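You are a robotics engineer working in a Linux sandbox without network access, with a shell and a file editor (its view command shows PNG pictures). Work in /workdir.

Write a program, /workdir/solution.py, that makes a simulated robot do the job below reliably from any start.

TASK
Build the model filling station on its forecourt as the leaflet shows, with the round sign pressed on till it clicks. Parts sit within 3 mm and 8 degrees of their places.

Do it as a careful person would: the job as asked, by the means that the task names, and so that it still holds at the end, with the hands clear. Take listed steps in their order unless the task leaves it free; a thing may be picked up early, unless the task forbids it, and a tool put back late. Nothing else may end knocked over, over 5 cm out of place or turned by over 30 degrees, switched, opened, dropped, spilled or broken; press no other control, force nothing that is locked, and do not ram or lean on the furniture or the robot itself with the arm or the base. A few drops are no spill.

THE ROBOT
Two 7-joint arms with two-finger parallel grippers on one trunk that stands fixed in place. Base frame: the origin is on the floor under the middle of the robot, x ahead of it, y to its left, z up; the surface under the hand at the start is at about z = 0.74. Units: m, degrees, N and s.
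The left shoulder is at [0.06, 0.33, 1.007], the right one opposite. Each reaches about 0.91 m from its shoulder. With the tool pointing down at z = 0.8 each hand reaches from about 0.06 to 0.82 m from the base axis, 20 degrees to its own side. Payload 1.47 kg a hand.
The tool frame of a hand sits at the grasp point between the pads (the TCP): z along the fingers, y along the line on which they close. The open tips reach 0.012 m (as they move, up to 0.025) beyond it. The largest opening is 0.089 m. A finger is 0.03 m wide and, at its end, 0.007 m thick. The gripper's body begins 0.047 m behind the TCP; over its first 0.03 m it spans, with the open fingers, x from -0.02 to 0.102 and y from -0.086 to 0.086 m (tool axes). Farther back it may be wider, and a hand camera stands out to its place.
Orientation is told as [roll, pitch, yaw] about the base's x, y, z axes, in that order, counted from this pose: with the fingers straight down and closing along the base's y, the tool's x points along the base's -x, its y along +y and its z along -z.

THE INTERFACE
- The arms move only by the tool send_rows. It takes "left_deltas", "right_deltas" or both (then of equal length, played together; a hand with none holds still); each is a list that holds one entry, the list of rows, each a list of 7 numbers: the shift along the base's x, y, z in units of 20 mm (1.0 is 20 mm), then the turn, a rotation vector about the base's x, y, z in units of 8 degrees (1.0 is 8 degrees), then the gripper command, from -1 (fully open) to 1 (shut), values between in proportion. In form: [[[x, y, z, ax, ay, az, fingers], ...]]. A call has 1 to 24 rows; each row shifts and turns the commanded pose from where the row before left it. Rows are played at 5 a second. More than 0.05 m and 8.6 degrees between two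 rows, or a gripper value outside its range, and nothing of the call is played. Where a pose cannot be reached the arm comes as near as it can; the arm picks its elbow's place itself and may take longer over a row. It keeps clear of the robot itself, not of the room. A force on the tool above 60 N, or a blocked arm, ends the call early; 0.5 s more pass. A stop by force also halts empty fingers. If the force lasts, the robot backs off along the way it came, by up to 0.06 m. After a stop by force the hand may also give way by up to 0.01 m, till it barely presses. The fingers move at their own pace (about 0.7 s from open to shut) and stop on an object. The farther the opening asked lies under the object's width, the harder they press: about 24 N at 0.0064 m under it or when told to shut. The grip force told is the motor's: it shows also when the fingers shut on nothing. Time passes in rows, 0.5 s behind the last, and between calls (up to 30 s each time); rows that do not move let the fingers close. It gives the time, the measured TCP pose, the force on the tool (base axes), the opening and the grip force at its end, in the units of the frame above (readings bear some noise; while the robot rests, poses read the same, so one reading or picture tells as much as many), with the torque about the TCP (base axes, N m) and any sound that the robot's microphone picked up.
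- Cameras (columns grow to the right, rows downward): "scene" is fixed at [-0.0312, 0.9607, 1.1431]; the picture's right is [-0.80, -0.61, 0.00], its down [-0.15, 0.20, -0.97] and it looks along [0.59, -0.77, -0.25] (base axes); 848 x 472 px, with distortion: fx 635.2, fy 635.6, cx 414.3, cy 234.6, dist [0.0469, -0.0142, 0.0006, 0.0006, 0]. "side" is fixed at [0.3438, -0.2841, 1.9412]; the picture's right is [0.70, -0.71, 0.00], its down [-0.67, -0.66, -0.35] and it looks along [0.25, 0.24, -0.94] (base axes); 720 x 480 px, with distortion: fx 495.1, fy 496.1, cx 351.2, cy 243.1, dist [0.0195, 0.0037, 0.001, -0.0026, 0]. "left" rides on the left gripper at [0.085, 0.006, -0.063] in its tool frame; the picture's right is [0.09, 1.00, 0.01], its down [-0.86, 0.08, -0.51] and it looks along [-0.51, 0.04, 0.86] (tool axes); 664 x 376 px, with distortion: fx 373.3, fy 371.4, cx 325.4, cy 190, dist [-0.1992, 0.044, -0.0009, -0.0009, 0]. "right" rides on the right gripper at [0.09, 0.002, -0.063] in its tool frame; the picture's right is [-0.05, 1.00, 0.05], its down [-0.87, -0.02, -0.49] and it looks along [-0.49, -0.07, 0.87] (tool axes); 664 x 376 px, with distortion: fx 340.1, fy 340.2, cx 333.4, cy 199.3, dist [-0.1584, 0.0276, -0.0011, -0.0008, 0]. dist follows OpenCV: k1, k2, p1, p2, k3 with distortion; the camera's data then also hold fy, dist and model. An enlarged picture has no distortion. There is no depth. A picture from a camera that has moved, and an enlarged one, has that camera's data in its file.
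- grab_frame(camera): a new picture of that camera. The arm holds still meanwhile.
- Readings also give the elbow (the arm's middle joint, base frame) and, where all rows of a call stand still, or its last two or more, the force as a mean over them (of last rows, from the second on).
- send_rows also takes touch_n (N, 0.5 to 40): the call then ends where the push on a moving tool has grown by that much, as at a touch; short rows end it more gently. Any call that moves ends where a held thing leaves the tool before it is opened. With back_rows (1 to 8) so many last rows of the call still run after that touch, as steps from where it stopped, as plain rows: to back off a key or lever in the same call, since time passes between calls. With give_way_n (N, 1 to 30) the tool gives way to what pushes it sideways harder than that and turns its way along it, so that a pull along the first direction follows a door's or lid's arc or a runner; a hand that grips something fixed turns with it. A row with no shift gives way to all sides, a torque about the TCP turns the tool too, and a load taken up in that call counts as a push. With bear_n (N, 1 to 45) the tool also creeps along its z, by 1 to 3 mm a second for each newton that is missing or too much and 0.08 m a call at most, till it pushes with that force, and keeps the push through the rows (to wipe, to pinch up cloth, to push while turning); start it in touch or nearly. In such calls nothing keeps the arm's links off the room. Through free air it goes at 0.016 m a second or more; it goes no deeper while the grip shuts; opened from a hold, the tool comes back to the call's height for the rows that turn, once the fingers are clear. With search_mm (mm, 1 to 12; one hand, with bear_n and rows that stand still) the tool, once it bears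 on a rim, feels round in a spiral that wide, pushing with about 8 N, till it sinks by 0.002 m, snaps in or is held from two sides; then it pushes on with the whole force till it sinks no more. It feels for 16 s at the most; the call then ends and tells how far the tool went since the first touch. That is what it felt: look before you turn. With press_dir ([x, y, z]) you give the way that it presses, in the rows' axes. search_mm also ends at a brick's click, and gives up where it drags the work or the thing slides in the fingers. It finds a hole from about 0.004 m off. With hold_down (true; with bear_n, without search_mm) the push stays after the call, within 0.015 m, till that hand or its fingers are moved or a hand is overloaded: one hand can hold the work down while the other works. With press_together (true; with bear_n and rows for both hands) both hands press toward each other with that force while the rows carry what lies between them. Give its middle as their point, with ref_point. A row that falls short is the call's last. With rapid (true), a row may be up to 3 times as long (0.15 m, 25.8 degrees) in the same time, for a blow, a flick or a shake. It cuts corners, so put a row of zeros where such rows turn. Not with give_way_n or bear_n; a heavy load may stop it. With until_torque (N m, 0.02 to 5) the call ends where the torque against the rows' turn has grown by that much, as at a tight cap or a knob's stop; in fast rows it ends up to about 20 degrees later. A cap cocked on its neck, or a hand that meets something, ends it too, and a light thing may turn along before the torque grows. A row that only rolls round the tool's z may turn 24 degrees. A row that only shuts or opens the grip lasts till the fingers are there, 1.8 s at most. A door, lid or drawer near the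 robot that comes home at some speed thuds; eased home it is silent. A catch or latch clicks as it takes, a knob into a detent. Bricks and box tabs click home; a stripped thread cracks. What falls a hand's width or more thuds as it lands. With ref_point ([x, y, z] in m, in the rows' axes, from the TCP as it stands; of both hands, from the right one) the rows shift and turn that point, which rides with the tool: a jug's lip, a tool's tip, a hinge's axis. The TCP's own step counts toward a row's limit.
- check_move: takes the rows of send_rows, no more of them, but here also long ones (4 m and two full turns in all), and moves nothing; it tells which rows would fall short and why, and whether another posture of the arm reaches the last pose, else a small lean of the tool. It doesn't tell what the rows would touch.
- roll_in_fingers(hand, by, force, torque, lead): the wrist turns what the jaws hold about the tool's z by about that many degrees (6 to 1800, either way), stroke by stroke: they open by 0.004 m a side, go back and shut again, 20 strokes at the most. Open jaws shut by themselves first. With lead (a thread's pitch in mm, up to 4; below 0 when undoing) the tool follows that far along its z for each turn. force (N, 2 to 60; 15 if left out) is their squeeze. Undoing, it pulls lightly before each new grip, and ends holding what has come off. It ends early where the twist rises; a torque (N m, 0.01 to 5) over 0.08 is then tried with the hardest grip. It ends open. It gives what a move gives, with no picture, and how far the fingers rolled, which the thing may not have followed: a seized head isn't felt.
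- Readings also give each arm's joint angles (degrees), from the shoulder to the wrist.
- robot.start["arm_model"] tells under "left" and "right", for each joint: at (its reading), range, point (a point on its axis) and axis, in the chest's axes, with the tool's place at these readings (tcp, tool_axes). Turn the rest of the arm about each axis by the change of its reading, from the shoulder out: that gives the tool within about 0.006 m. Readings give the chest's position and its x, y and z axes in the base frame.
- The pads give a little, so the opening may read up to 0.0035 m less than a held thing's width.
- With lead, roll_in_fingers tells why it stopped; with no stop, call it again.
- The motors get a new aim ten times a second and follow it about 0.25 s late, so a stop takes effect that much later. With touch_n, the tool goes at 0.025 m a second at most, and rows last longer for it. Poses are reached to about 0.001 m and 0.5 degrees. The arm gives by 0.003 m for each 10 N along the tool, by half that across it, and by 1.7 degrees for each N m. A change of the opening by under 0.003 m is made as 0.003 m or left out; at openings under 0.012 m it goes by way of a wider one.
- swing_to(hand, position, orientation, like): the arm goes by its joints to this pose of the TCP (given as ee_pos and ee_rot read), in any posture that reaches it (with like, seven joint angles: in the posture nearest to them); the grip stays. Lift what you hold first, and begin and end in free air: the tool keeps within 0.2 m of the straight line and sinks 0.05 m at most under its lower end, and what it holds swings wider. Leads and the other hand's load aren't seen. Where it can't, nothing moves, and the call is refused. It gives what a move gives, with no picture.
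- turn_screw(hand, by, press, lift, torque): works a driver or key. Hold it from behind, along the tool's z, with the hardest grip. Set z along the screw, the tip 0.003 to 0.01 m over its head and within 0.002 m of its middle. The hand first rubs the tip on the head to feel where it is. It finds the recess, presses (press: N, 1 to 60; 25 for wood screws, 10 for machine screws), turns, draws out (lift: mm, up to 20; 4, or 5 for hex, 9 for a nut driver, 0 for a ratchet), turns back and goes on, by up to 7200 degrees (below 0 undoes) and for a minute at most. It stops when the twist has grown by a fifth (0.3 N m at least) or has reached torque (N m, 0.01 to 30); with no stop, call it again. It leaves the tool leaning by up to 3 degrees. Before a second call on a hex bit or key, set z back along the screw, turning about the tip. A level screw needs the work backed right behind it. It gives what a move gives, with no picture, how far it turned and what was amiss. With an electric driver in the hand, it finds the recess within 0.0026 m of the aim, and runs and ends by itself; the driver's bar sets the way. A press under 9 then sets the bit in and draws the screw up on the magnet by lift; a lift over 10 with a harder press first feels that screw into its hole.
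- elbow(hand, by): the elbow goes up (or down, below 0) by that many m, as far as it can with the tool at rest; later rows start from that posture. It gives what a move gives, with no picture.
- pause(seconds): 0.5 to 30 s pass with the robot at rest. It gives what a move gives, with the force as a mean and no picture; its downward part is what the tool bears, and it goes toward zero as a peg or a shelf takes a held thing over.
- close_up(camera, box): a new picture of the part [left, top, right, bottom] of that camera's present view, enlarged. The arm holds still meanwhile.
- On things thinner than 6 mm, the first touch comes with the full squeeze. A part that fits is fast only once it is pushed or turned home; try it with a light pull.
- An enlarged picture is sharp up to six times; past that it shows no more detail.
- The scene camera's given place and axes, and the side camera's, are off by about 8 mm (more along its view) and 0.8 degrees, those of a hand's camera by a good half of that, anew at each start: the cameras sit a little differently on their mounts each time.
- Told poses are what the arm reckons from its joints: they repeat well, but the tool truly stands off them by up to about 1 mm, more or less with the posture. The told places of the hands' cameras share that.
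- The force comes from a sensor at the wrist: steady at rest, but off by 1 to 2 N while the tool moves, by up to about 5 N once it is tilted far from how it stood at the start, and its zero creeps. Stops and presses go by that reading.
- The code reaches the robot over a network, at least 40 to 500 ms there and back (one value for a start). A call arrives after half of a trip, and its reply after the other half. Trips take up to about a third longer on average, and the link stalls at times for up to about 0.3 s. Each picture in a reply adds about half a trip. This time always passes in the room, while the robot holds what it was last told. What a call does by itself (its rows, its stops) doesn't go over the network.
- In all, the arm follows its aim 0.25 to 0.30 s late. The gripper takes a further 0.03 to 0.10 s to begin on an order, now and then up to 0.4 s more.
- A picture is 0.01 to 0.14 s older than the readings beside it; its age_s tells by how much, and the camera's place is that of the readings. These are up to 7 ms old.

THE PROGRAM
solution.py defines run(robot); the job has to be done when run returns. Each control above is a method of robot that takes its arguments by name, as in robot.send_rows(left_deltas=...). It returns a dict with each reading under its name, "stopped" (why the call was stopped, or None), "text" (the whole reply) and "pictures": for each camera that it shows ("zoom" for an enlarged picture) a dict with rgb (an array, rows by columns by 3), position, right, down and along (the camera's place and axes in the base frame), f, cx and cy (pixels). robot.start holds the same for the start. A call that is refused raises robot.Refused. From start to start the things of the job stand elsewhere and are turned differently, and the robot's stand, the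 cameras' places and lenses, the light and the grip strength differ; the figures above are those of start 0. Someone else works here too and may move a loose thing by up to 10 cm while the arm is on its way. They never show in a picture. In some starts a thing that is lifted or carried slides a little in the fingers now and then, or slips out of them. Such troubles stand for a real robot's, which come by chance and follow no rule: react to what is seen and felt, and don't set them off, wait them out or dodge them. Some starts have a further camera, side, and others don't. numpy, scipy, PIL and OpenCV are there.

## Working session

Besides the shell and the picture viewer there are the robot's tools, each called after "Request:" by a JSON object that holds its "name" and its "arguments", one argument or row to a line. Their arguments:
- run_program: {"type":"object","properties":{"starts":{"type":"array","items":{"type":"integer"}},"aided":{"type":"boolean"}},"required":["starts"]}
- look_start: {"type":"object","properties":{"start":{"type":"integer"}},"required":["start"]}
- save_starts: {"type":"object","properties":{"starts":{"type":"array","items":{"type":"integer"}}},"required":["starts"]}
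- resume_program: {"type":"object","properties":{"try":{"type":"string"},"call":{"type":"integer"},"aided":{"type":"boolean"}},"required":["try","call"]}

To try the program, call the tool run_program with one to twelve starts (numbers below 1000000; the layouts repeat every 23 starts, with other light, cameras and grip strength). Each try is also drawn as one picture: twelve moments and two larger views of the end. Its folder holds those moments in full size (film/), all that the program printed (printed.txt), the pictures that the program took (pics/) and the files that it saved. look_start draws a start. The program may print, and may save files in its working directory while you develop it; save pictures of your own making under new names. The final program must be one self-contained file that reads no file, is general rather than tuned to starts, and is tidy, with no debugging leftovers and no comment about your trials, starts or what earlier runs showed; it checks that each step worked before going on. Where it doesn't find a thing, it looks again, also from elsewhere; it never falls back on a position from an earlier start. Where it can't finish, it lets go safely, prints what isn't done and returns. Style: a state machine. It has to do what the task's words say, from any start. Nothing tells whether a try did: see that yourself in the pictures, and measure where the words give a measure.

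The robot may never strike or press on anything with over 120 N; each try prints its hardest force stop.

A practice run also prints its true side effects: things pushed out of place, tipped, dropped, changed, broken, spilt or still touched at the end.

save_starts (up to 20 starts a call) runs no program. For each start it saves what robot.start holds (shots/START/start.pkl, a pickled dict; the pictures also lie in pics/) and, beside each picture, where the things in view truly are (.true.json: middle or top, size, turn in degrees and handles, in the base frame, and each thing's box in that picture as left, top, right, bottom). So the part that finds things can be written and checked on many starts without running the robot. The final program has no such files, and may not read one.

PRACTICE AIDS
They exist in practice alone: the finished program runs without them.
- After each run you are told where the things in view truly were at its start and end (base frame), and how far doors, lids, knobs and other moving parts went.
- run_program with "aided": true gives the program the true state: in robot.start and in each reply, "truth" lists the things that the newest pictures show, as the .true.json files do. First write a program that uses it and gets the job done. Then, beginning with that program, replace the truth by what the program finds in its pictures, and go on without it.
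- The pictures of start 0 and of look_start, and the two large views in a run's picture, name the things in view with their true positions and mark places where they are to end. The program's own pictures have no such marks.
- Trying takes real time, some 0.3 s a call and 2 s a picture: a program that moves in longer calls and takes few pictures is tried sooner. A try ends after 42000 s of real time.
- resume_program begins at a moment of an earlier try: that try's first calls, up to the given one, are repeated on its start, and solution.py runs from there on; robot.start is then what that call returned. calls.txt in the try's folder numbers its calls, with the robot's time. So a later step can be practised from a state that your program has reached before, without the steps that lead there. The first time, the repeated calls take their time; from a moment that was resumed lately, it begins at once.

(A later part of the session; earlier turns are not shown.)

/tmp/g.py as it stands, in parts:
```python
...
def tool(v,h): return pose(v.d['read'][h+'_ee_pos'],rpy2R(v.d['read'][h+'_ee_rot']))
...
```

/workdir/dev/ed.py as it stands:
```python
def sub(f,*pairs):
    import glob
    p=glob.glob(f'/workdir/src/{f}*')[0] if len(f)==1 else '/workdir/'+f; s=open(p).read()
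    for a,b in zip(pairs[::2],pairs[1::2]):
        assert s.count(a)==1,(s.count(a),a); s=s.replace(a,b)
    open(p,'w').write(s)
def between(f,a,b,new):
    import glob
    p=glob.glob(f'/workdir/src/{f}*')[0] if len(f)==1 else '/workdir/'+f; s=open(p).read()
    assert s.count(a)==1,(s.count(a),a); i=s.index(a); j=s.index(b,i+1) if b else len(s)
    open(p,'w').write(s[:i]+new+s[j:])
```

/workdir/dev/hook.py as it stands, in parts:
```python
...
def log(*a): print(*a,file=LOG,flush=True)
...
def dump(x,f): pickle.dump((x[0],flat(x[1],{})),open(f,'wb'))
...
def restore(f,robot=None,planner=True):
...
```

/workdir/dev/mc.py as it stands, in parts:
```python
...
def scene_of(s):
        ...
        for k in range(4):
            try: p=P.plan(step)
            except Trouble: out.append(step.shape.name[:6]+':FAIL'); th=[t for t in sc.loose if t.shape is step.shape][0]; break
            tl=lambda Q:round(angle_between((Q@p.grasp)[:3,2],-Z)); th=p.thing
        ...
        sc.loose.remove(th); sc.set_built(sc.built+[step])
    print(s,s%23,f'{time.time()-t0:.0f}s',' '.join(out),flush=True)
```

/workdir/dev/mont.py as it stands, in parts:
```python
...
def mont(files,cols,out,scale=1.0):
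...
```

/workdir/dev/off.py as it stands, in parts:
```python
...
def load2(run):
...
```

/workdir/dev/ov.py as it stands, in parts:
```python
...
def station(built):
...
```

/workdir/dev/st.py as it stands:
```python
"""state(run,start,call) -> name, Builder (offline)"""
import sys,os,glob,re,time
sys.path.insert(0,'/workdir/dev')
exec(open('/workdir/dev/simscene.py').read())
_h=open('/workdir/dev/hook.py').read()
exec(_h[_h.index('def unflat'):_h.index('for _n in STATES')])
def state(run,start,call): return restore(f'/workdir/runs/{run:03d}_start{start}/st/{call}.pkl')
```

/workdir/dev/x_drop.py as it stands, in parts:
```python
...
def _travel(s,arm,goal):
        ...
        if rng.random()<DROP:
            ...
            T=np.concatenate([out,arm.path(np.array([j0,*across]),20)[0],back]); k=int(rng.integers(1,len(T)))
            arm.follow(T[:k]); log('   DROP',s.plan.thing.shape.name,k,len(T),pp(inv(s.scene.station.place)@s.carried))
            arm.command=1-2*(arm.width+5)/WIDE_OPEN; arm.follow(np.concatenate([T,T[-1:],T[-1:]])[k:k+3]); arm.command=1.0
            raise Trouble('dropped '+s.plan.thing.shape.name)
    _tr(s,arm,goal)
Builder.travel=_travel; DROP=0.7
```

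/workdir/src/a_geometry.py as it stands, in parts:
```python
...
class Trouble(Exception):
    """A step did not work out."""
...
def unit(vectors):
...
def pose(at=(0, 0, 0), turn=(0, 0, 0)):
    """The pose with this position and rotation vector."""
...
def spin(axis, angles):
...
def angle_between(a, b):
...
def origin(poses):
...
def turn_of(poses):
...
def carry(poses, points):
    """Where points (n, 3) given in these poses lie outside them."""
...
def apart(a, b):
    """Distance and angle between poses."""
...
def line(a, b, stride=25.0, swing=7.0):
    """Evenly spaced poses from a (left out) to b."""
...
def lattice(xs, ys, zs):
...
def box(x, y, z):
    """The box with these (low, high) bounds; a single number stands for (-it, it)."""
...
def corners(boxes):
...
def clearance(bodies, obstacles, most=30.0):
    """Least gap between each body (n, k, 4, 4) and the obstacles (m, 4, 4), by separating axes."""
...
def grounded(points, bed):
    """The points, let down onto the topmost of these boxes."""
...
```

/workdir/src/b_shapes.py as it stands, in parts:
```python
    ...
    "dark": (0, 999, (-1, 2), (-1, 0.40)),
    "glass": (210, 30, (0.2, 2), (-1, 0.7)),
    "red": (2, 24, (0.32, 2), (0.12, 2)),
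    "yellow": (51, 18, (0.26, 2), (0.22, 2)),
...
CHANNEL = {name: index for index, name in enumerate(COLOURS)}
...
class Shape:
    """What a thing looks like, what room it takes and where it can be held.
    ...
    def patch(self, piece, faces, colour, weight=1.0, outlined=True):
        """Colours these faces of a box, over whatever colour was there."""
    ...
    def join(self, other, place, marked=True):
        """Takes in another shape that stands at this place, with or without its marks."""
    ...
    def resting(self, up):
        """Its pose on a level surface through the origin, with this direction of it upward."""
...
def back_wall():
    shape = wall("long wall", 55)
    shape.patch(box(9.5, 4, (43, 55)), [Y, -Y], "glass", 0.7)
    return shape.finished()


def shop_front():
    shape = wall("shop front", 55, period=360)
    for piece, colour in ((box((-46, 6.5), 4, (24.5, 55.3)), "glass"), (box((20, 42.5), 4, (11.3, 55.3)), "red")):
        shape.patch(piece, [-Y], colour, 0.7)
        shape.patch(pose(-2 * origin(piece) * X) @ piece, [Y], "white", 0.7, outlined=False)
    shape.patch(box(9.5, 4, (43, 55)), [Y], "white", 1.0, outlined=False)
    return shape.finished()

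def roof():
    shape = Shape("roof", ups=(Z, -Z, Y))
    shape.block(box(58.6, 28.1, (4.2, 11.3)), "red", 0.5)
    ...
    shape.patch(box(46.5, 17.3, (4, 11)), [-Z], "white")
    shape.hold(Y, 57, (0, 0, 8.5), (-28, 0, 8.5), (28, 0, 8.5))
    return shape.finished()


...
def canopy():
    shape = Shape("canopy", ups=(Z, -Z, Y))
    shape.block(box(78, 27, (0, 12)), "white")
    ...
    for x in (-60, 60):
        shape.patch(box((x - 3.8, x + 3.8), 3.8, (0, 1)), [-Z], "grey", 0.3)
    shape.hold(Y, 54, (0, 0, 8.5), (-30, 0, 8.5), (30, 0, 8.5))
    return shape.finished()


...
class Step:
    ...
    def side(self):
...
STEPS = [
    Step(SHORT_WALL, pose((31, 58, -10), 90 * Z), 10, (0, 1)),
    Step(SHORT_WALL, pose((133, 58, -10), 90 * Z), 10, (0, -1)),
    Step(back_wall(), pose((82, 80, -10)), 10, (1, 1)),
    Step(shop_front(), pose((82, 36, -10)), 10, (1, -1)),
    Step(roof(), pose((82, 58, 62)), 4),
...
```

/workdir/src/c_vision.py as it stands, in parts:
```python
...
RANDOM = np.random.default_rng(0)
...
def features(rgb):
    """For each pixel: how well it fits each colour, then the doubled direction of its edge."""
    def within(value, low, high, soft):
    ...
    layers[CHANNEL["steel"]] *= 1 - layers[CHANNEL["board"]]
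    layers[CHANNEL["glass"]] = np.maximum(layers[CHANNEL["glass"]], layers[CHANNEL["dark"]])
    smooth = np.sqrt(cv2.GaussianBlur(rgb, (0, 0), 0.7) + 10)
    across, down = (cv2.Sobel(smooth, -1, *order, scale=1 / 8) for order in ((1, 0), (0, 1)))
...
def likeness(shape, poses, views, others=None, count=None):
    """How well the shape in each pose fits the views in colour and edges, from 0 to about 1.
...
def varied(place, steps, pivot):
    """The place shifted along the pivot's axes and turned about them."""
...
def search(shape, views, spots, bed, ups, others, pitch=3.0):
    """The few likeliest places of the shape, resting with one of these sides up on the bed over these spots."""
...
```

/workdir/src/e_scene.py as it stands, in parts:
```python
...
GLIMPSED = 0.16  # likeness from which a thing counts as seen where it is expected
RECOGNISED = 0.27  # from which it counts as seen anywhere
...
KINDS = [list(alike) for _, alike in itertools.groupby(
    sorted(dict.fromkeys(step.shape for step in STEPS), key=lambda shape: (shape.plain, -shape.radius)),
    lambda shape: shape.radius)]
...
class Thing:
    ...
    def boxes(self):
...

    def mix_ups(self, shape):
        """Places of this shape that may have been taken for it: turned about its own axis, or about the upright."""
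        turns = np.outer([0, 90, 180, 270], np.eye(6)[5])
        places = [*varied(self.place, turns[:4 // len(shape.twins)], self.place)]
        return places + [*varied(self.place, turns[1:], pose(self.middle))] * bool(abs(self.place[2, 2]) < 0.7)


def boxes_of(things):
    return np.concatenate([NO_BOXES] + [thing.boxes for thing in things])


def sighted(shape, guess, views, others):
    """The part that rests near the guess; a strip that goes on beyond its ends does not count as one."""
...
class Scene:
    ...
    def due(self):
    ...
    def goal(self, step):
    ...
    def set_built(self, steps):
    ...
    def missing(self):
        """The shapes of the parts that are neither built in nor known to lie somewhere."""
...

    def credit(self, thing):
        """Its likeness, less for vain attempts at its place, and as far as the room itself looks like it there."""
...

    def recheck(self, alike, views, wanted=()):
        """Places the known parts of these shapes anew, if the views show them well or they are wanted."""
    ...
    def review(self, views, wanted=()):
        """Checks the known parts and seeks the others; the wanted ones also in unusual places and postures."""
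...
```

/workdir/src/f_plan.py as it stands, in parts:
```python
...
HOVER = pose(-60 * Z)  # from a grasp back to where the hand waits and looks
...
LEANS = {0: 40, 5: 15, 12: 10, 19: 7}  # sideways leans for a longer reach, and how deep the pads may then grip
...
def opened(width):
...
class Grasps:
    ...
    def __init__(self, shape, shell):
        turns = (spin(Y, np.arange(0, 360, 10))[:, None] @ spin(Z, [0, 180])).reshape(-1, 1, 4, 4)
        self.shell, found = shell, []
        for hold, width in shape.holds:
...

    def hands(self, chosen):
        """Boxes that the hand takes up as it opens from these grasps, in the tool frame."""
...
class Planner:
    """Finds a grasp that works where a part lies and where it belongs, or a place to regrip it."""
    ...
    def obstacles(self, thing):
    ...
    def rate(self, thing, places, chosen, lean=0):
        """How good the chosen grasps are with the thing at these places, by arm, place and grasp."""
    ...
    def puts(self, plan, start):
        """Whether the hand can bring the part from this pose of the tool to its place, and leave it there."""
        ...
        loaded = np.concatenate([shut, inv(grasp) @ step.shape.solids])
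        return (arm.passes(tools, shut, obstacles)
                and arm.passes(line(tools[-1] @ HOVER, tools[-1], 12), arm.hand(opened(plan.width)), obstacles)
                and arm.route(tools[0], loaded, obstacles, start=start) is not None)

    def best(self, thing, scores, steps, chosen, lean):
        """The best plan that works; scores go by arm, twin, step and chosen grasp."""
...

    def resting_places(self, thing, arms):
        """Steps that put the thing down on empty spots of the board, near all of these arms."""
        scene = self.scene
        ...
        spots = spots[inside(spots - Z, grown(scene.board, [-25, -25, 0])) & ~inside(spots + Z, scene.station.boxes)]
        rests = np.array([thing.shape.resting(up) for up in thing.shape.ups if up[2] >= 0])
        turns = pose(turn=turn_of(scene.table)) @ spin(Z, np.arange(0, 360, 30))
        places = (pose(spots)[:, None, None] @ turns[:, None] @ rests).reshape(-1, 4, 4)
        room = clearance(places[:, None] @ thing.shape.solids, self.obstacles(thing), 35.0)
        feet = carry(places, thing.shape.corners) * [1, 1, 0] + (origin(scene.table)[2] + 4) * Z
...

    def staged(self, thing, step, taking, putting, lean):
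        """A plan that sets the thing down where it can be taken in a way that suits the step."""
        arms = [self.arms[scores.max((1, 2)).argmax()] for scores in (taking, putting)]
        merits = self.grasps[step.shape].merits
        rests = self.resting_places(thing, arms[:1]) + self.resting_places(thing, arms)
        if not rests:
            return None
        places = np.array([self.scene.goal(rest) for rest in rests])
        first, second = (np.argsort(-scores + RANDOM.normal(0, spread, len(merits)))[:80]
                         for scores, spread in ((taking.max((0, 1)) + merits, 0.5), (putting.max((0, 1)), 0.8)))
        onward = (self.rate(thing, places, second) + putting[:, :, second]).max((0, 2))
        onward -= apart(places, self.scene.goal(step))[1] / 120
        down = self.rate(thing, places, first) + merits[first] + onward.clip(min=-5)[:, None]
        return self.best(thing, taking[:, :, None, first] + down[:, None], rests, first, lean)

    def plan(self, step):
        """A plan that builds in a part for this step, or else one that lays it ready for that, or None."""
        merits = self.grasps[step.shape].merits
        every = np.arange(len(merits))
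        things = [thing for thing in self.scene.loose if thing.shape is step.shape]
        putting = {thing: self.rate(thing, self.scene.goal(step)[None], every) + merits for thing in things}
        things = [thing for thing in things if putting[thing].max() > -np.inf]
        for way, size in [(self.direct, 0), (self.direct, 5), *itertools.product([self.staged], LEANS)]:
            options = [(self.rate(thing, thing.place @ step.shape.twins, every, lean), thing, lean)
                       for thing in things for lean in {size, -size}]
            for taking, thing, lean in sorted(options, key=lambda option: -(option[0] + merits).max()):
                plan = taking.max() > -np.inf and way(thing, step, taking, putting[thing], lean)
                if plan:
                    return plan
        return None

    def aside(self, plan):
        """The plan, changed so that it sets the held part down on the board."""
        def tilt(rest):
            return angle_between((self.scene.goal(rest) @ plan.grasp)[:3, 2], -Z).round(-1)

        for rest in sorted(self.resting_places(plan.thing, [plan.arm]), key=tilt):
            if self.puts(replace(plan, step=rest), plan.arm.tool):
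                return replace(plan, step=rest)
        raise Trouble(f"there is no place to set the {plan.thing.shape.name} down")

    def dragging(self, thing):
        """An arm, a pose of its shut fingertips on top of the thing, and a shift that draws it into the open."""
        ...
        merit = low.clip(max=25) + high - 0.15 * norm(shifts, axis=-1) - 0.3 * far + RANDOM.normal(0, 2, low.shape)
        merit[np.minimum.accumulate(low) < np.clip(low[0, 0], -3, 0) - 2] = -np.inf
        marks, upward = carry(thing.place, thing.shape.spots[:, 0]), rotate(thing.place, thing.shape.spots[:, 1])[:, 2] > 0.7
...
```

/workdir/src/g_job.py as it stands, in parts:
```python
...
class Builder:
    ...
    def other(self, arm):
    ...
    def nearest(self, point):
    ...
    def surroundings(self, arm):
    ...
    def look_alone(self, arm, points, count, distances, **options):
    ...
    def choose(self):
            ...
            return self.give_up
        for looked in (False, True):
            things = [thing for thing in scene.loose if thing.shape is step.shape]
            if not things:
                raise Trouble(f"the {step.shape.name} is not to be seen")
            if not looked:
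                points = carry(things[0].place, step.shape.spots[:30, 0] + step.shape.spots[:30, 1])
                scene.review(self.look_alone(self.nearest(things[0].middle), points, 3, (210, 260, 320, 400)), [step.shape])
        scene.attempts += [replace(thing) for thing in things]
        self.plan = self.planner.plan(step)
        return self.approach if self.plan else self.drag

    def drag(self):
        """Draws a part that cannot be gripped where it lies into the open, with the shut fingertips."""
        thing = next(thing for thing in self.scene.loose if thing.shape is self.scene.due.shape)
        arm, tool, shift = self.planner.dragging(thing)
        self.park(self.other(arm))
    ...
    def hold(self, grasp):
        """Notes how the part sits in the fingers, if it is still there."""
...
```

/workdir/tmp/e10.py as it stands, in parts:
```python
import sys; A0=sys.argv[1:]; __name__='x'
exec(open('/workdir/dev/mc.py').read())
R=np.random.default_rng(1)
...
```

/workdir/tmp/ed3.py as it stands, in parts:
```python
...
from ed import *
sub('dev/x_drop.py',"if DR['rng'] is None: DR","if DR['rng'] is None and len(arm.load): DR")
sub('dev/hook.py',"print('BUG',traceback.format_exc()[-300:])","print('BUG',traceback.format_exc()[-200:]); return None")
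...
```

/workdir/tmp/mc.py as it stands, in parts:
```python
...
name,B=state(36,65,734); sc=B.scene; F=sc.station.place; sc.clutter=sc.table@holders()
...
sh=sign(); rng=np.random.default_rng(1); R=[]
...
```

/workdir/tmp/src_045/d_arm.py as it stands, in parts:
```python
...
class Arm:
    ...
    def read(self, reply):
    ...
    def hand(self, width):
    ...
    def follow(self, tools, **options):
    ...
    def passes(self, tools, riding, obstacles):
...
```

View /workdir/tmp/m.png

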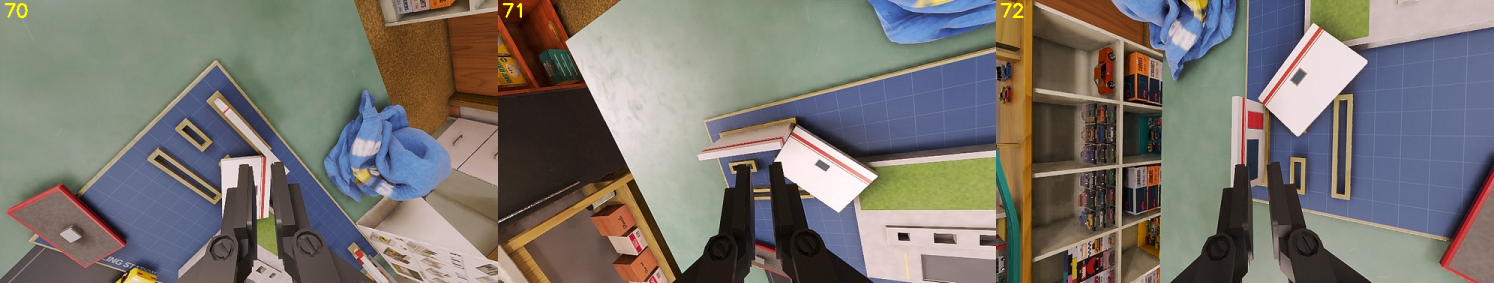

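```bash
cd /workdir && cp -r src tmp/src_049 && cat > tmp/ed4.py <<'E'
exec(open('/workdir/dev/ed.py').read())
sub('b','''    "glass": (210, 30, (0.2, 2), (-1, 0.7)),
''','''    "opening": (210, 30, (0.2, 2), (-1, 0.7)),  # or anything dark, or a dim spot on a brighter face
    "blank": (0, 999, (-1, 0.26), (0.30, 2)),  # and no such spot
''',
'''(43, 55)), [Y, -Y], "glass", 0.7)''','''(43, 55)), [Y, -Y], "opening", 0.7)''',
'''(24.5, 55.3)), "glass")''','''(24.5, 55.3)), "opening")''',
'''[Y], "white", 1.0, outlined=False)''','''[Y], "blank", 1.0, outlined=False)''',
'''        shape.patch(box((x - 3.8, x + 3.8), 3.8, (0, 1)), [-Z], "grey", 0.3)
''','''        socket = box((x - 3.8, x + 3.8), 3.8, (0, 12))
        shape.patch(socket, [-Z], "opening", 0.3)
        shape.patch(socket, [Z], "blank", 0.3, outlined=False)
''')
sub('c','''    layers[CHANNEL["glass"]] = np.maximum(layers[CHANNEL["glass"]], layers[CHANNEL["dark"]])
''','''    brightness = cv2.GaussianBlur(brightness, (0, 0), 1) + 0.01
    dim = within(brightness / cv2.morphologyEx(brightness, cv2.MORPH_CLOSE, np.ones((27, 27))), -1, 0.9, 0.08)
    layers[CHANNEL["opening"]] = np.max([layers[CHANNEL["opening"]], layers[CHANNEL["dark"]], dim], axis=0)
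    layers[CHANNEL["blank"]] *= 1 - dim
''')
E
python3 tmp/ed4.py; cat dev/ev.py; cat > tmp/q2.py <<'E'
exec(open('/workdir/dev/st.py').read())
ims=[]
for run,idx in (('049_start1027',(71,72,69)),('049_start1029',(185,190,191,194,180))):
    V,S,tr,calls,start=load2(run)
    for i in idx:
        v=V[i]; f=np.float32(v.features[...,CHANNEL['opening']]); f=cv2.resize(f,tuple(map(int,v.size)))
        ims+=[v.rgb[...,::-1].copy(),np.uint8(np.dstack([f*255]*3))]
print(mont(ims,4,'/workdir/tmp/m.png',.55))
E
OMP_NUM_THREADS=1 python3 tmp/q2.py
```

```text
"""ev.py runs... : offline survey evaluation"""
exec(open('/workdir/dev/simscene.py').read())
def setup(run):
    V,S,tr,calls,start=load2(run)
    F=trueF(tr); sc=Scene.__new__(Scene); sc.station=Thing(forecourt(),F); sc.built=[]; sc.loose=[]; sc.first_views=[]; sc.attempts=[]
    L=open(glob.glob('/workdir/runs/'+run)[0]+'/log.txt').read(); import re
    m=re.findall(r"cal \[.*'\] (\[.*?\]) (\[.*?\])",L)[-1]; sc.station.place=pose(eval(m[0]),eval(m[1]))
    sc.table=sc.station.place@pose((0,30,-24)); sc.board=sc.table@box(350,160,(0,8))[None]; sc.clutter=NO_BOXES; sc.leaflet=Thing(leaflet(),sc.station.place@pose((365,191,-24)))
    return sc,[V[i] for i,s in enumerate(S) if s['tag']=='survey'],tr,start
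if __name__=='__main__':
  for run in sys.argv[1:]:
    sc,vs,tr,start=setup(run); t=time.time(); sc.review(vs); [sc.recheck(a,vs) for a in KINDS]; t1=time.time(); sc.map_clutter(vs,[])
    out=[]
    for th in sc.loose:
        if th.shape.name in('taxi','shop front','long wall'):
            o=sc.obstacles(th); alt=[(th.shape,180)]*(th.shape.name!='long wall')+{'taxi':[],'shop front':[(SH['long wall'],0)],'long wall':[(SH['shop front'],0),(SH['shop front'],180)]}[th.shape.name]
            out.append(th.shape.name[0].upper()+' '.join(f"{max(sighted(s,th.place@pose((x,0,0),a*Z),vs,o).score for x in((0,-6,-11) if s.name=='taxi' else(0,)))-th.score:.2f}" for s,a in alt))
    for th in sc.loose:
        e=err(th.shape,th.place,tr); s=th.score
        out.append(f"{th.shape.name[:7]} {s:.2f}"+('' if e.startswith('ok') else ' '+e))
    print(run,f'{t1-t:.0f}s','|'.join(out),'MISSING' if sc.missing() else '',[s.name for s in sc.missing()] or '',len(sc.clutter))
(829, 1461, 3)
```

View /workdir/tmp/m.png

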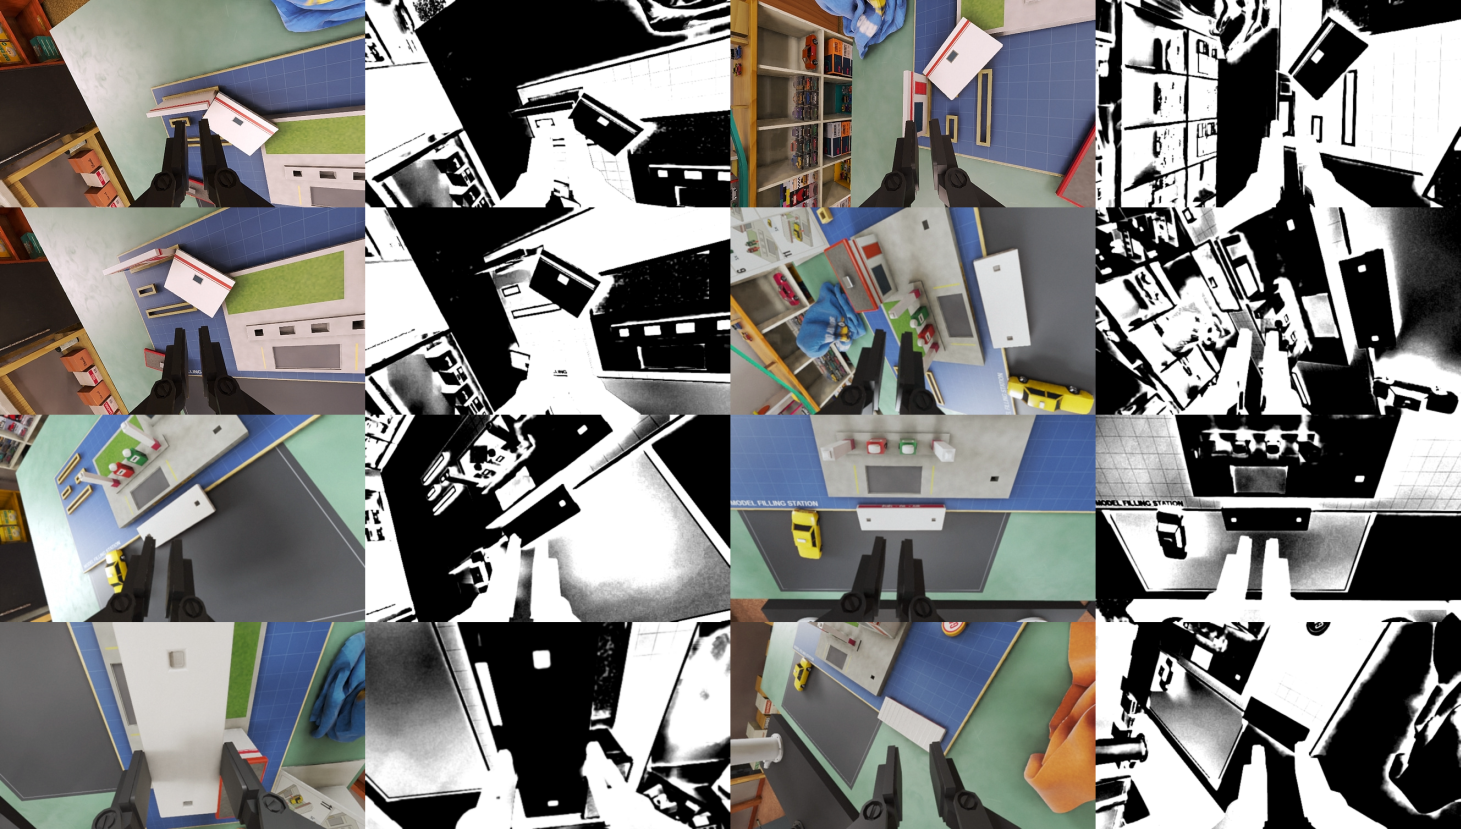

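```bash
cd /workdir && cat > tmp/ed4.py <<'E'
exec(open('/workdir/dev/ed.py').read())
sub('b','Shape("roof", ups=(Z, -Z, Y))','Shape("roof", ups=(Z, -Z, Y, X))','Shape("canopy", ups=(Z, -Z, Y))','Shape("canopy", ups=(Z, -Z, Y, X))',
'''    shape.hold(Y, 57, (0, 0, 8.5), (-28, 0, 8.5), (28, 0, 8.5))
''','''    shape.hold(Y, 57, (0, 0, 8.5), (-28, 0, 8.5), (28, 0, 8.5))
    shape.hold(Z, 12.3, *lattice([-28, 28], [-10, 10], [6.15]))
''',
'''    shape.hold(Y, 54, (0, 0, 8.5), (-30, 0, 8.5), (30, 0, 8.5))
''','''    shape.hold(Y, 54, (0, 0, 8.5), (-30, 0, 8.5), (30, 0, 8.5))
    shape.hold(Z, 12, (0, -20, 6), (0, 20, 6))
''')
between('e','    def mix_ups','\n\ndef boxes_of','''    def mix_ups(self, shape):
        """Places of this shape that may have been taken for it: turned about its own axis or the upright, or overturned."""
        turns = np.outer([0, 90, 180, 270], np.eye(6)[5])
        places = [*varied(self.place, turns[:4 // len(shape.twins)], self.place)]
        if abs(self.place[2, 2]) < 0.7:
            return places + [*varied(self.place, turns[1:], pose(self.middle))]
        overturned = self.place @ pose(shape.middle, 180 * X) @ pose(-shape.middle)
        return places + [overturned] * any(up[2] < 0 for up in shape.ups)
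''')
between('e','    def credit','    def recheck','''    def candidates(self, step):
        """The loose part that lies in the way of this step, or else those that suit it."""
        room = self.goal(step) @ step.shape.solids
        hindrances = [thing for thing in self.loose if clearance(thing.boxes[None], room)[0] < 6]
        return hindrances[:1] or [thing for thing in self.loose if thing.shape is step.shape]

    def credit(self, thing):
        """Its likeness, less for vain attempts at its place, and as far as the room itself looks like it there."""
        def there(things):
            return [other.shape for other in things if norm(other.middle - thing.middle) < 12]

        known = thing.shape in there(self.first_things)
        doubt = 0 if known else likeness(thing.shape, thing.place[None], self.first_views)[0]
        if thing.shape.plain and thing.place[2, 2] < 0.9 and np.abs(thing.place[:3, 2] @ self.table[:3, :2]).min() < 0.05:
            doubt = max(doubt, 0.7 * thing.score)  # a bar that lies along the edges of the board may just be one of them
        return thing.score - 0.1 * len(there(self.attempts)) - doubt

    def settle_on(self, alike, rivals):
        """Takes the rivals that together fit best for the parts of these shapes, and leave each other room."""
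        others = [thing for thing in self.loose if thing.shape not in alike]
        credits = {thing: self.credit(thing) for thing in rivals if thing.score > RECOGNISED}
        ranked = sorted(credits, key=credits.get, reverse=True)

        def choice(first):
            self.loose = list(others)
            for thing in (first, *ranked):
                if thing.shape in self.missing() and clearance(thing.boxes[None], boxes_of(self.loose))[0] > -3:
                    self.loose.append(thing)
            return self.loose

        self.loose = max(map(choice, ranked), default=others,
                         key=lambda things: sum(max(credits.get(thing, 0) - GLIMPSED, 0) for thing in things))

''')
sub('f','''    def hands(self, chosen):''','''    def usable(self, up):
        """Which of them keep the hand off the ground, while the shape rests on it with this side up."""
        tools = self.shape.resting(up) @ self.tools
        return corners(tools[:, None] @ self.hands(...))[..., 2].min(1) > 1.5

    def hands(self, chosen):''',
'self.shell, found = shell, []','self.shape, self.shell, found = shape, shell, []',
'''        return (arm.passes(tools, shut, obstacles)
                and arm.passes(line(tools[-1] @ HOVER, tools[-1], 12), arm.hand(opened(plan.width)), obstacles)
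''','''        tools[1:] = pose(5 * Z * (step not in STEPS)) @ tools[1:]  # on the board, the fingers may touch down first
        return (arm.passes(tools, shut, obstacles)
                and arm.passes(line(tools[-1] @ HOVER, tools[-1], 12), arm.hand(opened(plan.width)), obstacles)
''',
'''    def resting_places(self, thing, arms):
        """Steps that put the thing down on empty spots of the board, near all of these arms."""''',
'''    def resting_places(self, thing, up, arms):
        """Steps that put the thing down with this side up on empty spots of the board, near all of these arms."""''',
'''        rests = np.array([thing.shape.resting(up) for up in thing.shape.ups if up[2] >= 0])
        turns = pose(turn=turn_of(scene.table)) @ spin(Z, np.arange(0, 360, 30))
        places = (pose(spots)[:, None, None] @ turns[:, None] @ rests).reshape(-1, 4, 4)
''','''        turns = pose(turn=turn_of(scene.table)) @ spin(Z, np.arange(0, 360, 30))
        places = (pose(spots)[:, None] @ turns @ thing.shape.resting(up)).reshape(-1, 4, 4)
''')
between('f','    def staged','    def dragging','''    def staged(self, thing, step, taking, putting, lean):
        """A plan that sets the thing down where it can be taken in a way that suits the step, or comes nearer to that."""
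        def pick(scores):
            order = np.argsort(-scores + RANDOM.normal(0, 0.6, len(scores)))
            return order[usable[order] & (scores[order] > -np.inf)][:120]

        grasps, options = self.grasps[step.shape], []
        arms = [self.arms[scores.max((1, 2)).argmax()] for scores in (taking, putting)]
        worth = np.maximum(putting, -2 - angle_between(grasps.tools[:, :3, 2], -Z) / 15)
        for up in step.shape.ups:
            usable = grasps.usable(up)
            first, second = pick(taking.max((0, 1)) + grasps.merits), pick(worth.max((0, 1)))
            rests = self.resting_places(thing, up, arms[:1]) + self.resting_places(thing, up, arms) if len(first) else []
            if rests:
                places = np.array([self.scene.goal(rest) for rest in rests])
                onward = (self.rate(thing, places, second) + worth[:, :, second]).max((0, 2)).clip(min=-15)
                onward -= apart(places, self.scene.goal(step))[1] / 120
                down = self.rate(thing, places, first) + grasps.merits[first] + onward[:, None]
                options.append((taking[:, :, None, first] + down[:, None], rests, first))
        plans = (self.best(thing, *option, lean) for option in sorted(options, key=lambda option: -option[0].max()))
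        return next(filter(None, plans), None)

    def plan(self, step, things):
        """A plan that builds in one of the things for this step, or else lays it ready for its turn, or None."""
        shape, ways = things[0].shape, list(itertools.product([self.staged], LEANS))
        if shape is step.shape:
            ways = [(self.direct, 0), (self.direct, 5), *ways]
        else:
            step = next(step for step in STEPS[::-1] if step.shape is shape)
        merits = self.grasps[shape].merits
        every = np.arange(len(merits))
        putting = {thing: self.rate(thing, self.scene.goal(step)[None], every) + merits for thing in things}
        things = [thing for thing in things if putting[thing].max() > -np.inf] or things
        for way, size in ways:
            options = [(self.rate(thing, thing.place @ shape.twins, every, lean), thing, lean)
                       for thing in things for lean in {size, -size}]
            for taking, thing, lean in sorted(options, key=lambda option: -(option[0] + merits).max()):
                plan = taking.max() > -np.inf and way(thing, step, taking, putting[thing], lean)
                if plan:
                    return plan
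        return None

    def aside(self, plan):
        """The plan, changed so that it sets the held part down on the board."""
        def tilt(option):
            return angle_between((self.scene.goal(option.step) @ option.grasp)[:3, 2], -Z).round(-1)

        shape = plan.thing.shape
        options = [replace(plan, step=rest, grasp=twin @ plan.grasp) for up in shape.ups
                   for rest in self.resting_places(plan.thing, up, [plan.arm]) for twin in shape.twins]
        for option in sorted(options, key=tilt):
            if tilt(option) < 90 and self.puts(option, plan.arm.tool):
                return option
        raise Trouble(f"there is no place to set the {shape.name} down")

''')
between('g','        for looked in (False, True):','    def drag','''        for looked in (False, True):
            things = scene.candidates(step)
            if not things:
                raise Trouble(f"the {step.shape.name} is not to be seen")
            if not looked:
                shape = things[0].shape
                points = carry(things[0].place, shape.spots[:30, 0] + shape.spots[:30, 1])
                scene.review(self.look_alone(self.nearest(things[0].middle), points, 3, (210, 260, 320, 400)), [shape])
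        scene.attempts += [replace(thing) for thing in things]
        self.plan = self.planner.plan(step, things)
        return self.approach if self.plan else self.drag

''')
sub('g','''        thing = next(thing for thing in self.scene.loose if thing.shape is self.scene.due.shape)
''','''        thing = self.scene.candidates(self.scene.due)[0]
''')
sub('dev/mc.py','try: p=P.plan(step)\n            except Trouble:','p=P.plan(step,sc.candidates(step))\n            if not p:')
sub('dev/ev.py','sc.first_views=[];','sc.first_views=[]; sc.first_things=[];',"if s['tag']=='survey'],","if s['tag']=='survey'][:12],",'L)[-1]','L)[1]')
E
python3 tmp/ed4.py; ls runs | tail -42 | tr '\n' ' '; ls shots | sort -n | tr '\n' ' '
```

```text
035_start61 035_start62 035_start63 036_start47 036_start50 036_start56 036_start59 036_start65 039_start66 039_start67 039_start68 039_start73 039_start88 040_start88 041_start67 042_start67 043_start2327 043_start2342 043_start2364 043_start88 044_start1012 044_start1013 044_start1014 044_start1015 044_start1016 045_start1015 045_start1017 045_start1018 045_start1019 045_start1020 046_start1021 046_start1022 046_start1023 046_start1024 046_start1025 046_start1026 047_start1024 049_start1027 049_start1028 049_start1029 049_start1030 049_start1031 0 1 2 3 4 5 6 7 8 9 10 11 12 13 14 15 16 17 18 19 20 21 22 23 25 27 33 46 48 50 56 69 71 102 140 2300 2301 2302 2303 2304 2305 2306 2307 2308 2309 2310 2311 2312 2313 2314 2315 2316 2317 2318 2319 2320 2321 2322 2327 2330 2332 2341 2342 2345 2350 2353 2355 2364 2365 2368 2373 2376 2378 2388 2391 
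```

```bash
cd /workdir && export OMP_NUM_THREADS=1 && cat > dev/mc2.py <<'E'
"""mc2.py seed starts... : each part dropped at a random level pose; how many stagings till it is built in"""
import sys; A2=sys.argv[1:]; __name__='x'
exec(open('/workdir/dev/mc.py').read())
rng=np.random.default_rng(int(A2[0]))
only=os.environ.get('ONLY')
for s in map(int,A2[1:]):
    sc,arms=scene_of(s)
    if sc is None: continue
    P=Planner(arms,sc); out=[]; t0=time.time()
    for step in STEPS:
        ths=[t for t in sc.loose if t.shape is step.shape]
        if not ths: sc.set_built(sc.built+[step]); continue
        th=ths[0]; sh=th.shape
        if not only or sh.name in only:
            ups=sh.ups[1:] if sh.name not in('canopy','roof') else [-Z,-Z,Y]
            if 'wall' in sh.name or 'front' in sh.name: ups=[Y]
            up=ups[rng.integers(len(ups))]
            while True:
                at=carry(sc.station.place,np.array([rng.uniform(-330,300),rng.uniform(-150,120),0]))[0]
                pl=pose(at,Z*rng.uniform(0,360))@sh.resting(up); cs=carry(pl,sh.corners); bed=np.concatenate([sc.floor,sc.station.boxes[:1]])
                g=grounded(cs,bed)[:,2]
                pl[2,3]+=g[0]-cs[:,2].min()
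                if np.ptp(g)<.5 and clearance((pose(Z)@pl@sh.solids)[None],P.obstacles(th))[0]>0.5: break
            th.place=pl; st=f"{sh.name[:5]}{'+-'[int(up.sum()<0)]}{'XYZ'[np.abs(up).argmax()]}:"
            for k in range(6):
                p=P.plan(step,[th])
                if not p:
                    try: a,tool,shift=P.dragging(th); th.place=pose(shift)@th.place; st+='D'; continue
                    except Trouble: st+='FAIL'+str(origin(inv(sc.station.place)@th.place).round()); pickle.dump((s,STEPS.index(step),th.place),open(f'/workdir/tmp/fail_{s}_{STEPS.index(step)}.pkl','wb')); break
                if p.step is step: st+=p.arm.side[0]+str(round(angle_between((sc.goal(step)@p.grasp)[:3,2],-Z))); break
                th.place=sc.goal(p.step); u=th.place[2,:3]; st+=p.arm.side[0]+'-'*bool(u.sum()<0)+'XYZ'[np.abs(u).argmax()]
            else: st+='LOOP'
            out.append(st)
        sc.loose.remove(th); sc.set_built(sc.built+[step])
    print(s,f'{time.time()-t0:.0f}s',' '.join(out),flush=True)
E
timeout 570 python3 dev/mc2.py 1 2300 2302 2304 2307 2319 2310
```

```text
2300 117s short+Y:r60 short+Y:DrYl60 long +Y:lXr40 shop +Y:lXr20 roof-Z:lXl30 red p+Y:l50 green+X:rXr20 colum+Y:l30 colum+Y:rZl0 canop-Z:rXr50 pole+X:DlXr70 sign+Z:r0 taxi+Y:DDDDDDLOOP
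2304 145s short+Y:r70 short+Y:DlYr60 long +Y:rXr30 shop +Y:r-Xr20 roof-Z:rXl70 red p+X:rXr30 green+Y:lYrZr20 colum+Y:r70 colum+Y:l20 canop+Y:rYl90 pole+X:lXrZl20 sign+Z:Dl35 taxi-Y:DDDDDDLOOP
2307 115s short+Y:FAIL[264. -98. -12.] short+Y:FAIL[298. -52. -12.] long +Y:rXr70 shop +Y:r-Xr30 roof-Z:rXr60 red p+X:r50 green+X:rZr0 colum+Y:l60 colum+Y:lYr40 canop-Z:rXr60 pole+Y:lYlZl20 sign+Z:r20 taxi-Y:DDDDDDLOOP
2319 150s short+Y:rYl60 short+Y:lYlZl0 long +Y:DrXr40 shop +Y:FAIL[181. -11. -12.] roof+Y:rXl70 red p+X:r80 green+Y:rYrZr20 colum+Y:r90 colum+Y:lZl20 canop-Z:rXr80 pole+X:rZl20 sign+Z:l10 taxi+Y:DDDDDDLOOP
```

```bash
cd /workdir && export OMP_NUM_THREADS=1 && cat > tmp/ed4.py <<'E'
exec(open('/workdir/dev/ed.py').read())
sub('f','''        merit[np.minimum.accumulate(low)''','''        if not self.grasps[thing.shape].usable(thing.place[2, :3]).any():
            merit -= 100 * unit(shifts) @ thing.place[:3, 2]  # tips it onto its foot
        merit[np.minimum.accumulate(low)''')
E
python3 tmp/ed4.py; timeout 570 python3 dev/ev.py 044_start1012 044_start1014 044_start1016 045_start1019 046_start1021 046_start1022 046_start1025 049_start1030 049_start1031 2>&1 | cut -c1-330
```

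```text
Traceback (most recent call last):
  File "/workdir/dev/ev.py", line 12, in <module>
    sc,vs,tr,start=setup(run); t=time.time(); sc.review(vs); [sc.recheck(a,vs) for a in KINDS]; t1=time.time(); sc.map_clutter(vs,[])
                   ~~~~~^^^^^
  File "/workdir/dev/ev.py", line 5, in setup
    F=trueF(tr); sc=Scene.__new__(Scene); sc.station=Thing(forecourt(),F); sc.built=[]; sc.loose=[]; sc.first_views=[]; sc.first_things=[]; sc.attempts=[]
  File "<string>", line 45, in trueF
IndexError: list index out of range
```

```bash
cd /workdir && export OMP_NUM_THREADS=1 && cat > dev/ev.py <<'E'
"""ev.py run:start... : first survey again offline; identity margins, and differences from what the run found"""
import sys; A=sys.argv[1:]
exec(open('/workdir/dev/st.py').read())
for a in A:
    r,s=map(int,a.split(':')); V,S,tr,calls,start=load2(f'{r:03d}_start{s}')
    L=open(f'/workdir/runs/{r:03d}_start{s}/log.txt').read(); c=int(re.search(r'== choose call (\d+)',L)[1])
    _,B=restore(f'/workdir/runs/{r:03d}_start{s}/st/{c}.pkl',planner=False); sc=B.scene; old=sc.loose; sc.loose=[]; sc.first_things=[]
    vs=[V[i] for i,x in enumerate(S) if x['tag']=='survey' and x['call']<=c]
    for v in vs: arm=B.arms[v.arm.side=='right']; v.arm.correction=arm.correction; v.arm.offset=arm.offset
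    t=time.time(); sc.review(vs); [sc.recheck(k,vs) for k in KINDS]; t=time.time()-t; out=[]
    for th in sc.loose:
        if th.shape.name in('taxi','shop front','long wall','canopy','roof'):
            o=sc.obstacles(th); alike=[k for k in KINDS if th.shape in k][0]
            alt=[sighted(sh,p,vs,o).score for sh in alike for i,p in enumerate(th.mix_ups(sh)) if i or sh is not th.shape]
            out.append(f"{th.shape.name[:4]} {th.score:.2f}/{max(alt):.2f}")
        d=min((norm(th.middle-o.middle)+apart(th.place@th.shape.twins,o.place)[1].min()/3 for o in old if o.shape is th.shape),default=99)
        if d>3: out.append(f'DIFF {th.shape.name} {d:.0f}')
    print(a,f'{t:.0f}s','|'.join(out),[s.name for s in sc.missing()] or '',flush=True)
E
timeout 575 python3 dev/ev.py 44:1012 44:1013 44:1014 44:1016 45:1015 45:1017 45:1018 45:1019 45:1020 46:1021 46:1022 46:1023 46:1024 46:1025 46:1026 49:1027 49:1028 49:1029 49:1030 49:1031 2>&1 | cut -c1-330
```

```text
44:1012 95s cano 0.84/0.42|long 0.72/0.48|shop 0.71/0.53|roof 0.84/0.61|taxi 0.71/0.35 
44:1013 109s cano 0.90/0.36|shop 0.78/0.67|long 0.64/0.48|roof 0.81/0.67|taxi 0.63/0.45 
44:1014 105s cano 0.82/0.43|shop 0.80/0.61|long 0.79/0.56|roof 0.80/0.43|taxi 0.60/0.37 
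44:1016 103s cano 0.77/0.39|shop 0.76/0.57|long 0.61/0.46|roof 0.67/0.43|taxi 0.66/0.32 
```

```bash
cd /workdir && export OMP_NUM_THREADS=1 && ps aux --sort=-%cpu | head -4 | cut -c1-200; cat > tmp/q3.py <<'E'
import sys,cProfile,pstats; sys.argv=['x','44:1012']
cProfile.run(open('/workdir/dev/ev.py').read(),'/workdir/tmp/prof')
pstats.Stats('/workdir/tmp/prof').sort_stats('cumtime').print_stats(22)
E
python3 tmp/q3.py | cut -c1-150 | grep -v '^$' | tail -26; grep -m1 'review' runs/044_start1012/log.txt
```

```text
USER       PID %CPU %MEM    VSZ   RSS TTY      STAT START   TIME COMMAND
root         1  0.4  0.3  66632 14372 ?        S<Ll 07:06   3:45 /process_api --firecracker-init --addr 0.0.0.0:2024 --max-ws-buffer-size 32768 --block-local-connections --log-vsock-port 5002 --contro
root      9752  0.3  0.0      0     0 ?        I    11:01   2:08 [kdamond.0]
         17370864 function calls (17353489 primitive calls) in 113.298 seconds
   Ordered by: cumulative time
   List reduced from 2383 to 22 due to restriction <22>
   ncalls  tottime  percall  cumtime  percall filename:lineno(function)
    392/1    0.053    0.000  113.301  113.301 {built-in method builtins.exec}
     3321   21.350    0.006   76.715    0.023 <string>:637(likeness)
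        1    0.000    0.000   72.588   72.588 <string>:1394(review)
        9    0.012    0.001   72.588    8.065 <string>:1378(seek)
      125    0.008    0.000   61.207    0.490 <string>:1182(sighted)
      125    0.128    0.001   60.664    0.485 <string>:730(locate)
       11    0.008    0.001   49.516    4.501 <string>:820(search)
       12    0.608    0.051   46.228    3.852 <string>:800(layings)
       34    2.925    0.086   35.370    1.040 <string>:788(likeliest)
       18    0.001    0.000   26.472    1.471 <string>:1365(recheck)
    30156    0.649    0.000   23.737    0.001 <string>:622(unhidden)
   553141   22.025    0.000   22.025    0.000 {method 'reduce' of 'numpy.ufunc' objects}
    30240    4.201    0.000   21.594    0.001 <string>:180(hidden)
    51444    6.459    0.000   18.544    0.000 <string>:614(facing)
    46368    1.041    0.000   15.864    0.000 <string>:609(cells)
   318276    5.480    0.000   14.786    0.000 <string>:78(carry)
    55820   12.298    0.000   12.298    0.000 <string>:605(pixels)
       24    1.343    0.056   11.982    0.499 <string>:164(bedded)
    53229    0.045    0.000   11.768    0.000 {method 'max' of 'numpy.ndarray' objects}
   344801   10.857    0.000   11.380    0.000 <string>:74(rotate)
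     6000    0.868    0.000    9.280    0.002 <string>:689(match_edges)
   review 210s missing [] 
```

```bash
cd /workdir && export OMP_NUM_THREADS=1 && cat > tmp/ed4.py <<'E'
exec(open('/workdir/dev/ed.py').read())
sub('e','''        """Its likeness, less for vain attempts at its place, and as far as the room itself looks like it there."""''',
'''        """Its likeness, less if overturned, for vain attempts at its place, and as far as the room looks like it there."""''',
'return thing.score - 0.1 * len(there(self.attempts)) - doubt','return thing.score - 0.15 * (thing.place[2, 2] < -0.7) - 0.1 * len(there(self.attempts)) - doubt')
sub('dev/x_drop.py',"arm.follow(T[:k]); log(","""arm.follow(T[:k])
            if s.plan.thing.shape.name in('roof','canopy','taxi') and rng.random()<TUMBLE:
                ax=X if s.plan.thing.shape.name=='taxi' else X
                for sg in (1,-1):
                    G=pose(25*Z)@arm.tool@spin(ax,sg*65); C=line(arm.tool,G,10)
                    if arm.passes(C,arm.riding,s.surroundings(arm)): arm.follow(C); T=np.array([G]*(k+3)); log('   tumble'); break
            log(""",'DROP=0.7','DROP=0.7; TUMBLE=0.7')
E
python3 tmp/ed4.py; python3 dev/build.py "stop=s.setbacks>24 or max(s.tries.values())>7" extra=dev/x_drop.py
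```

```text
2385 lines
```

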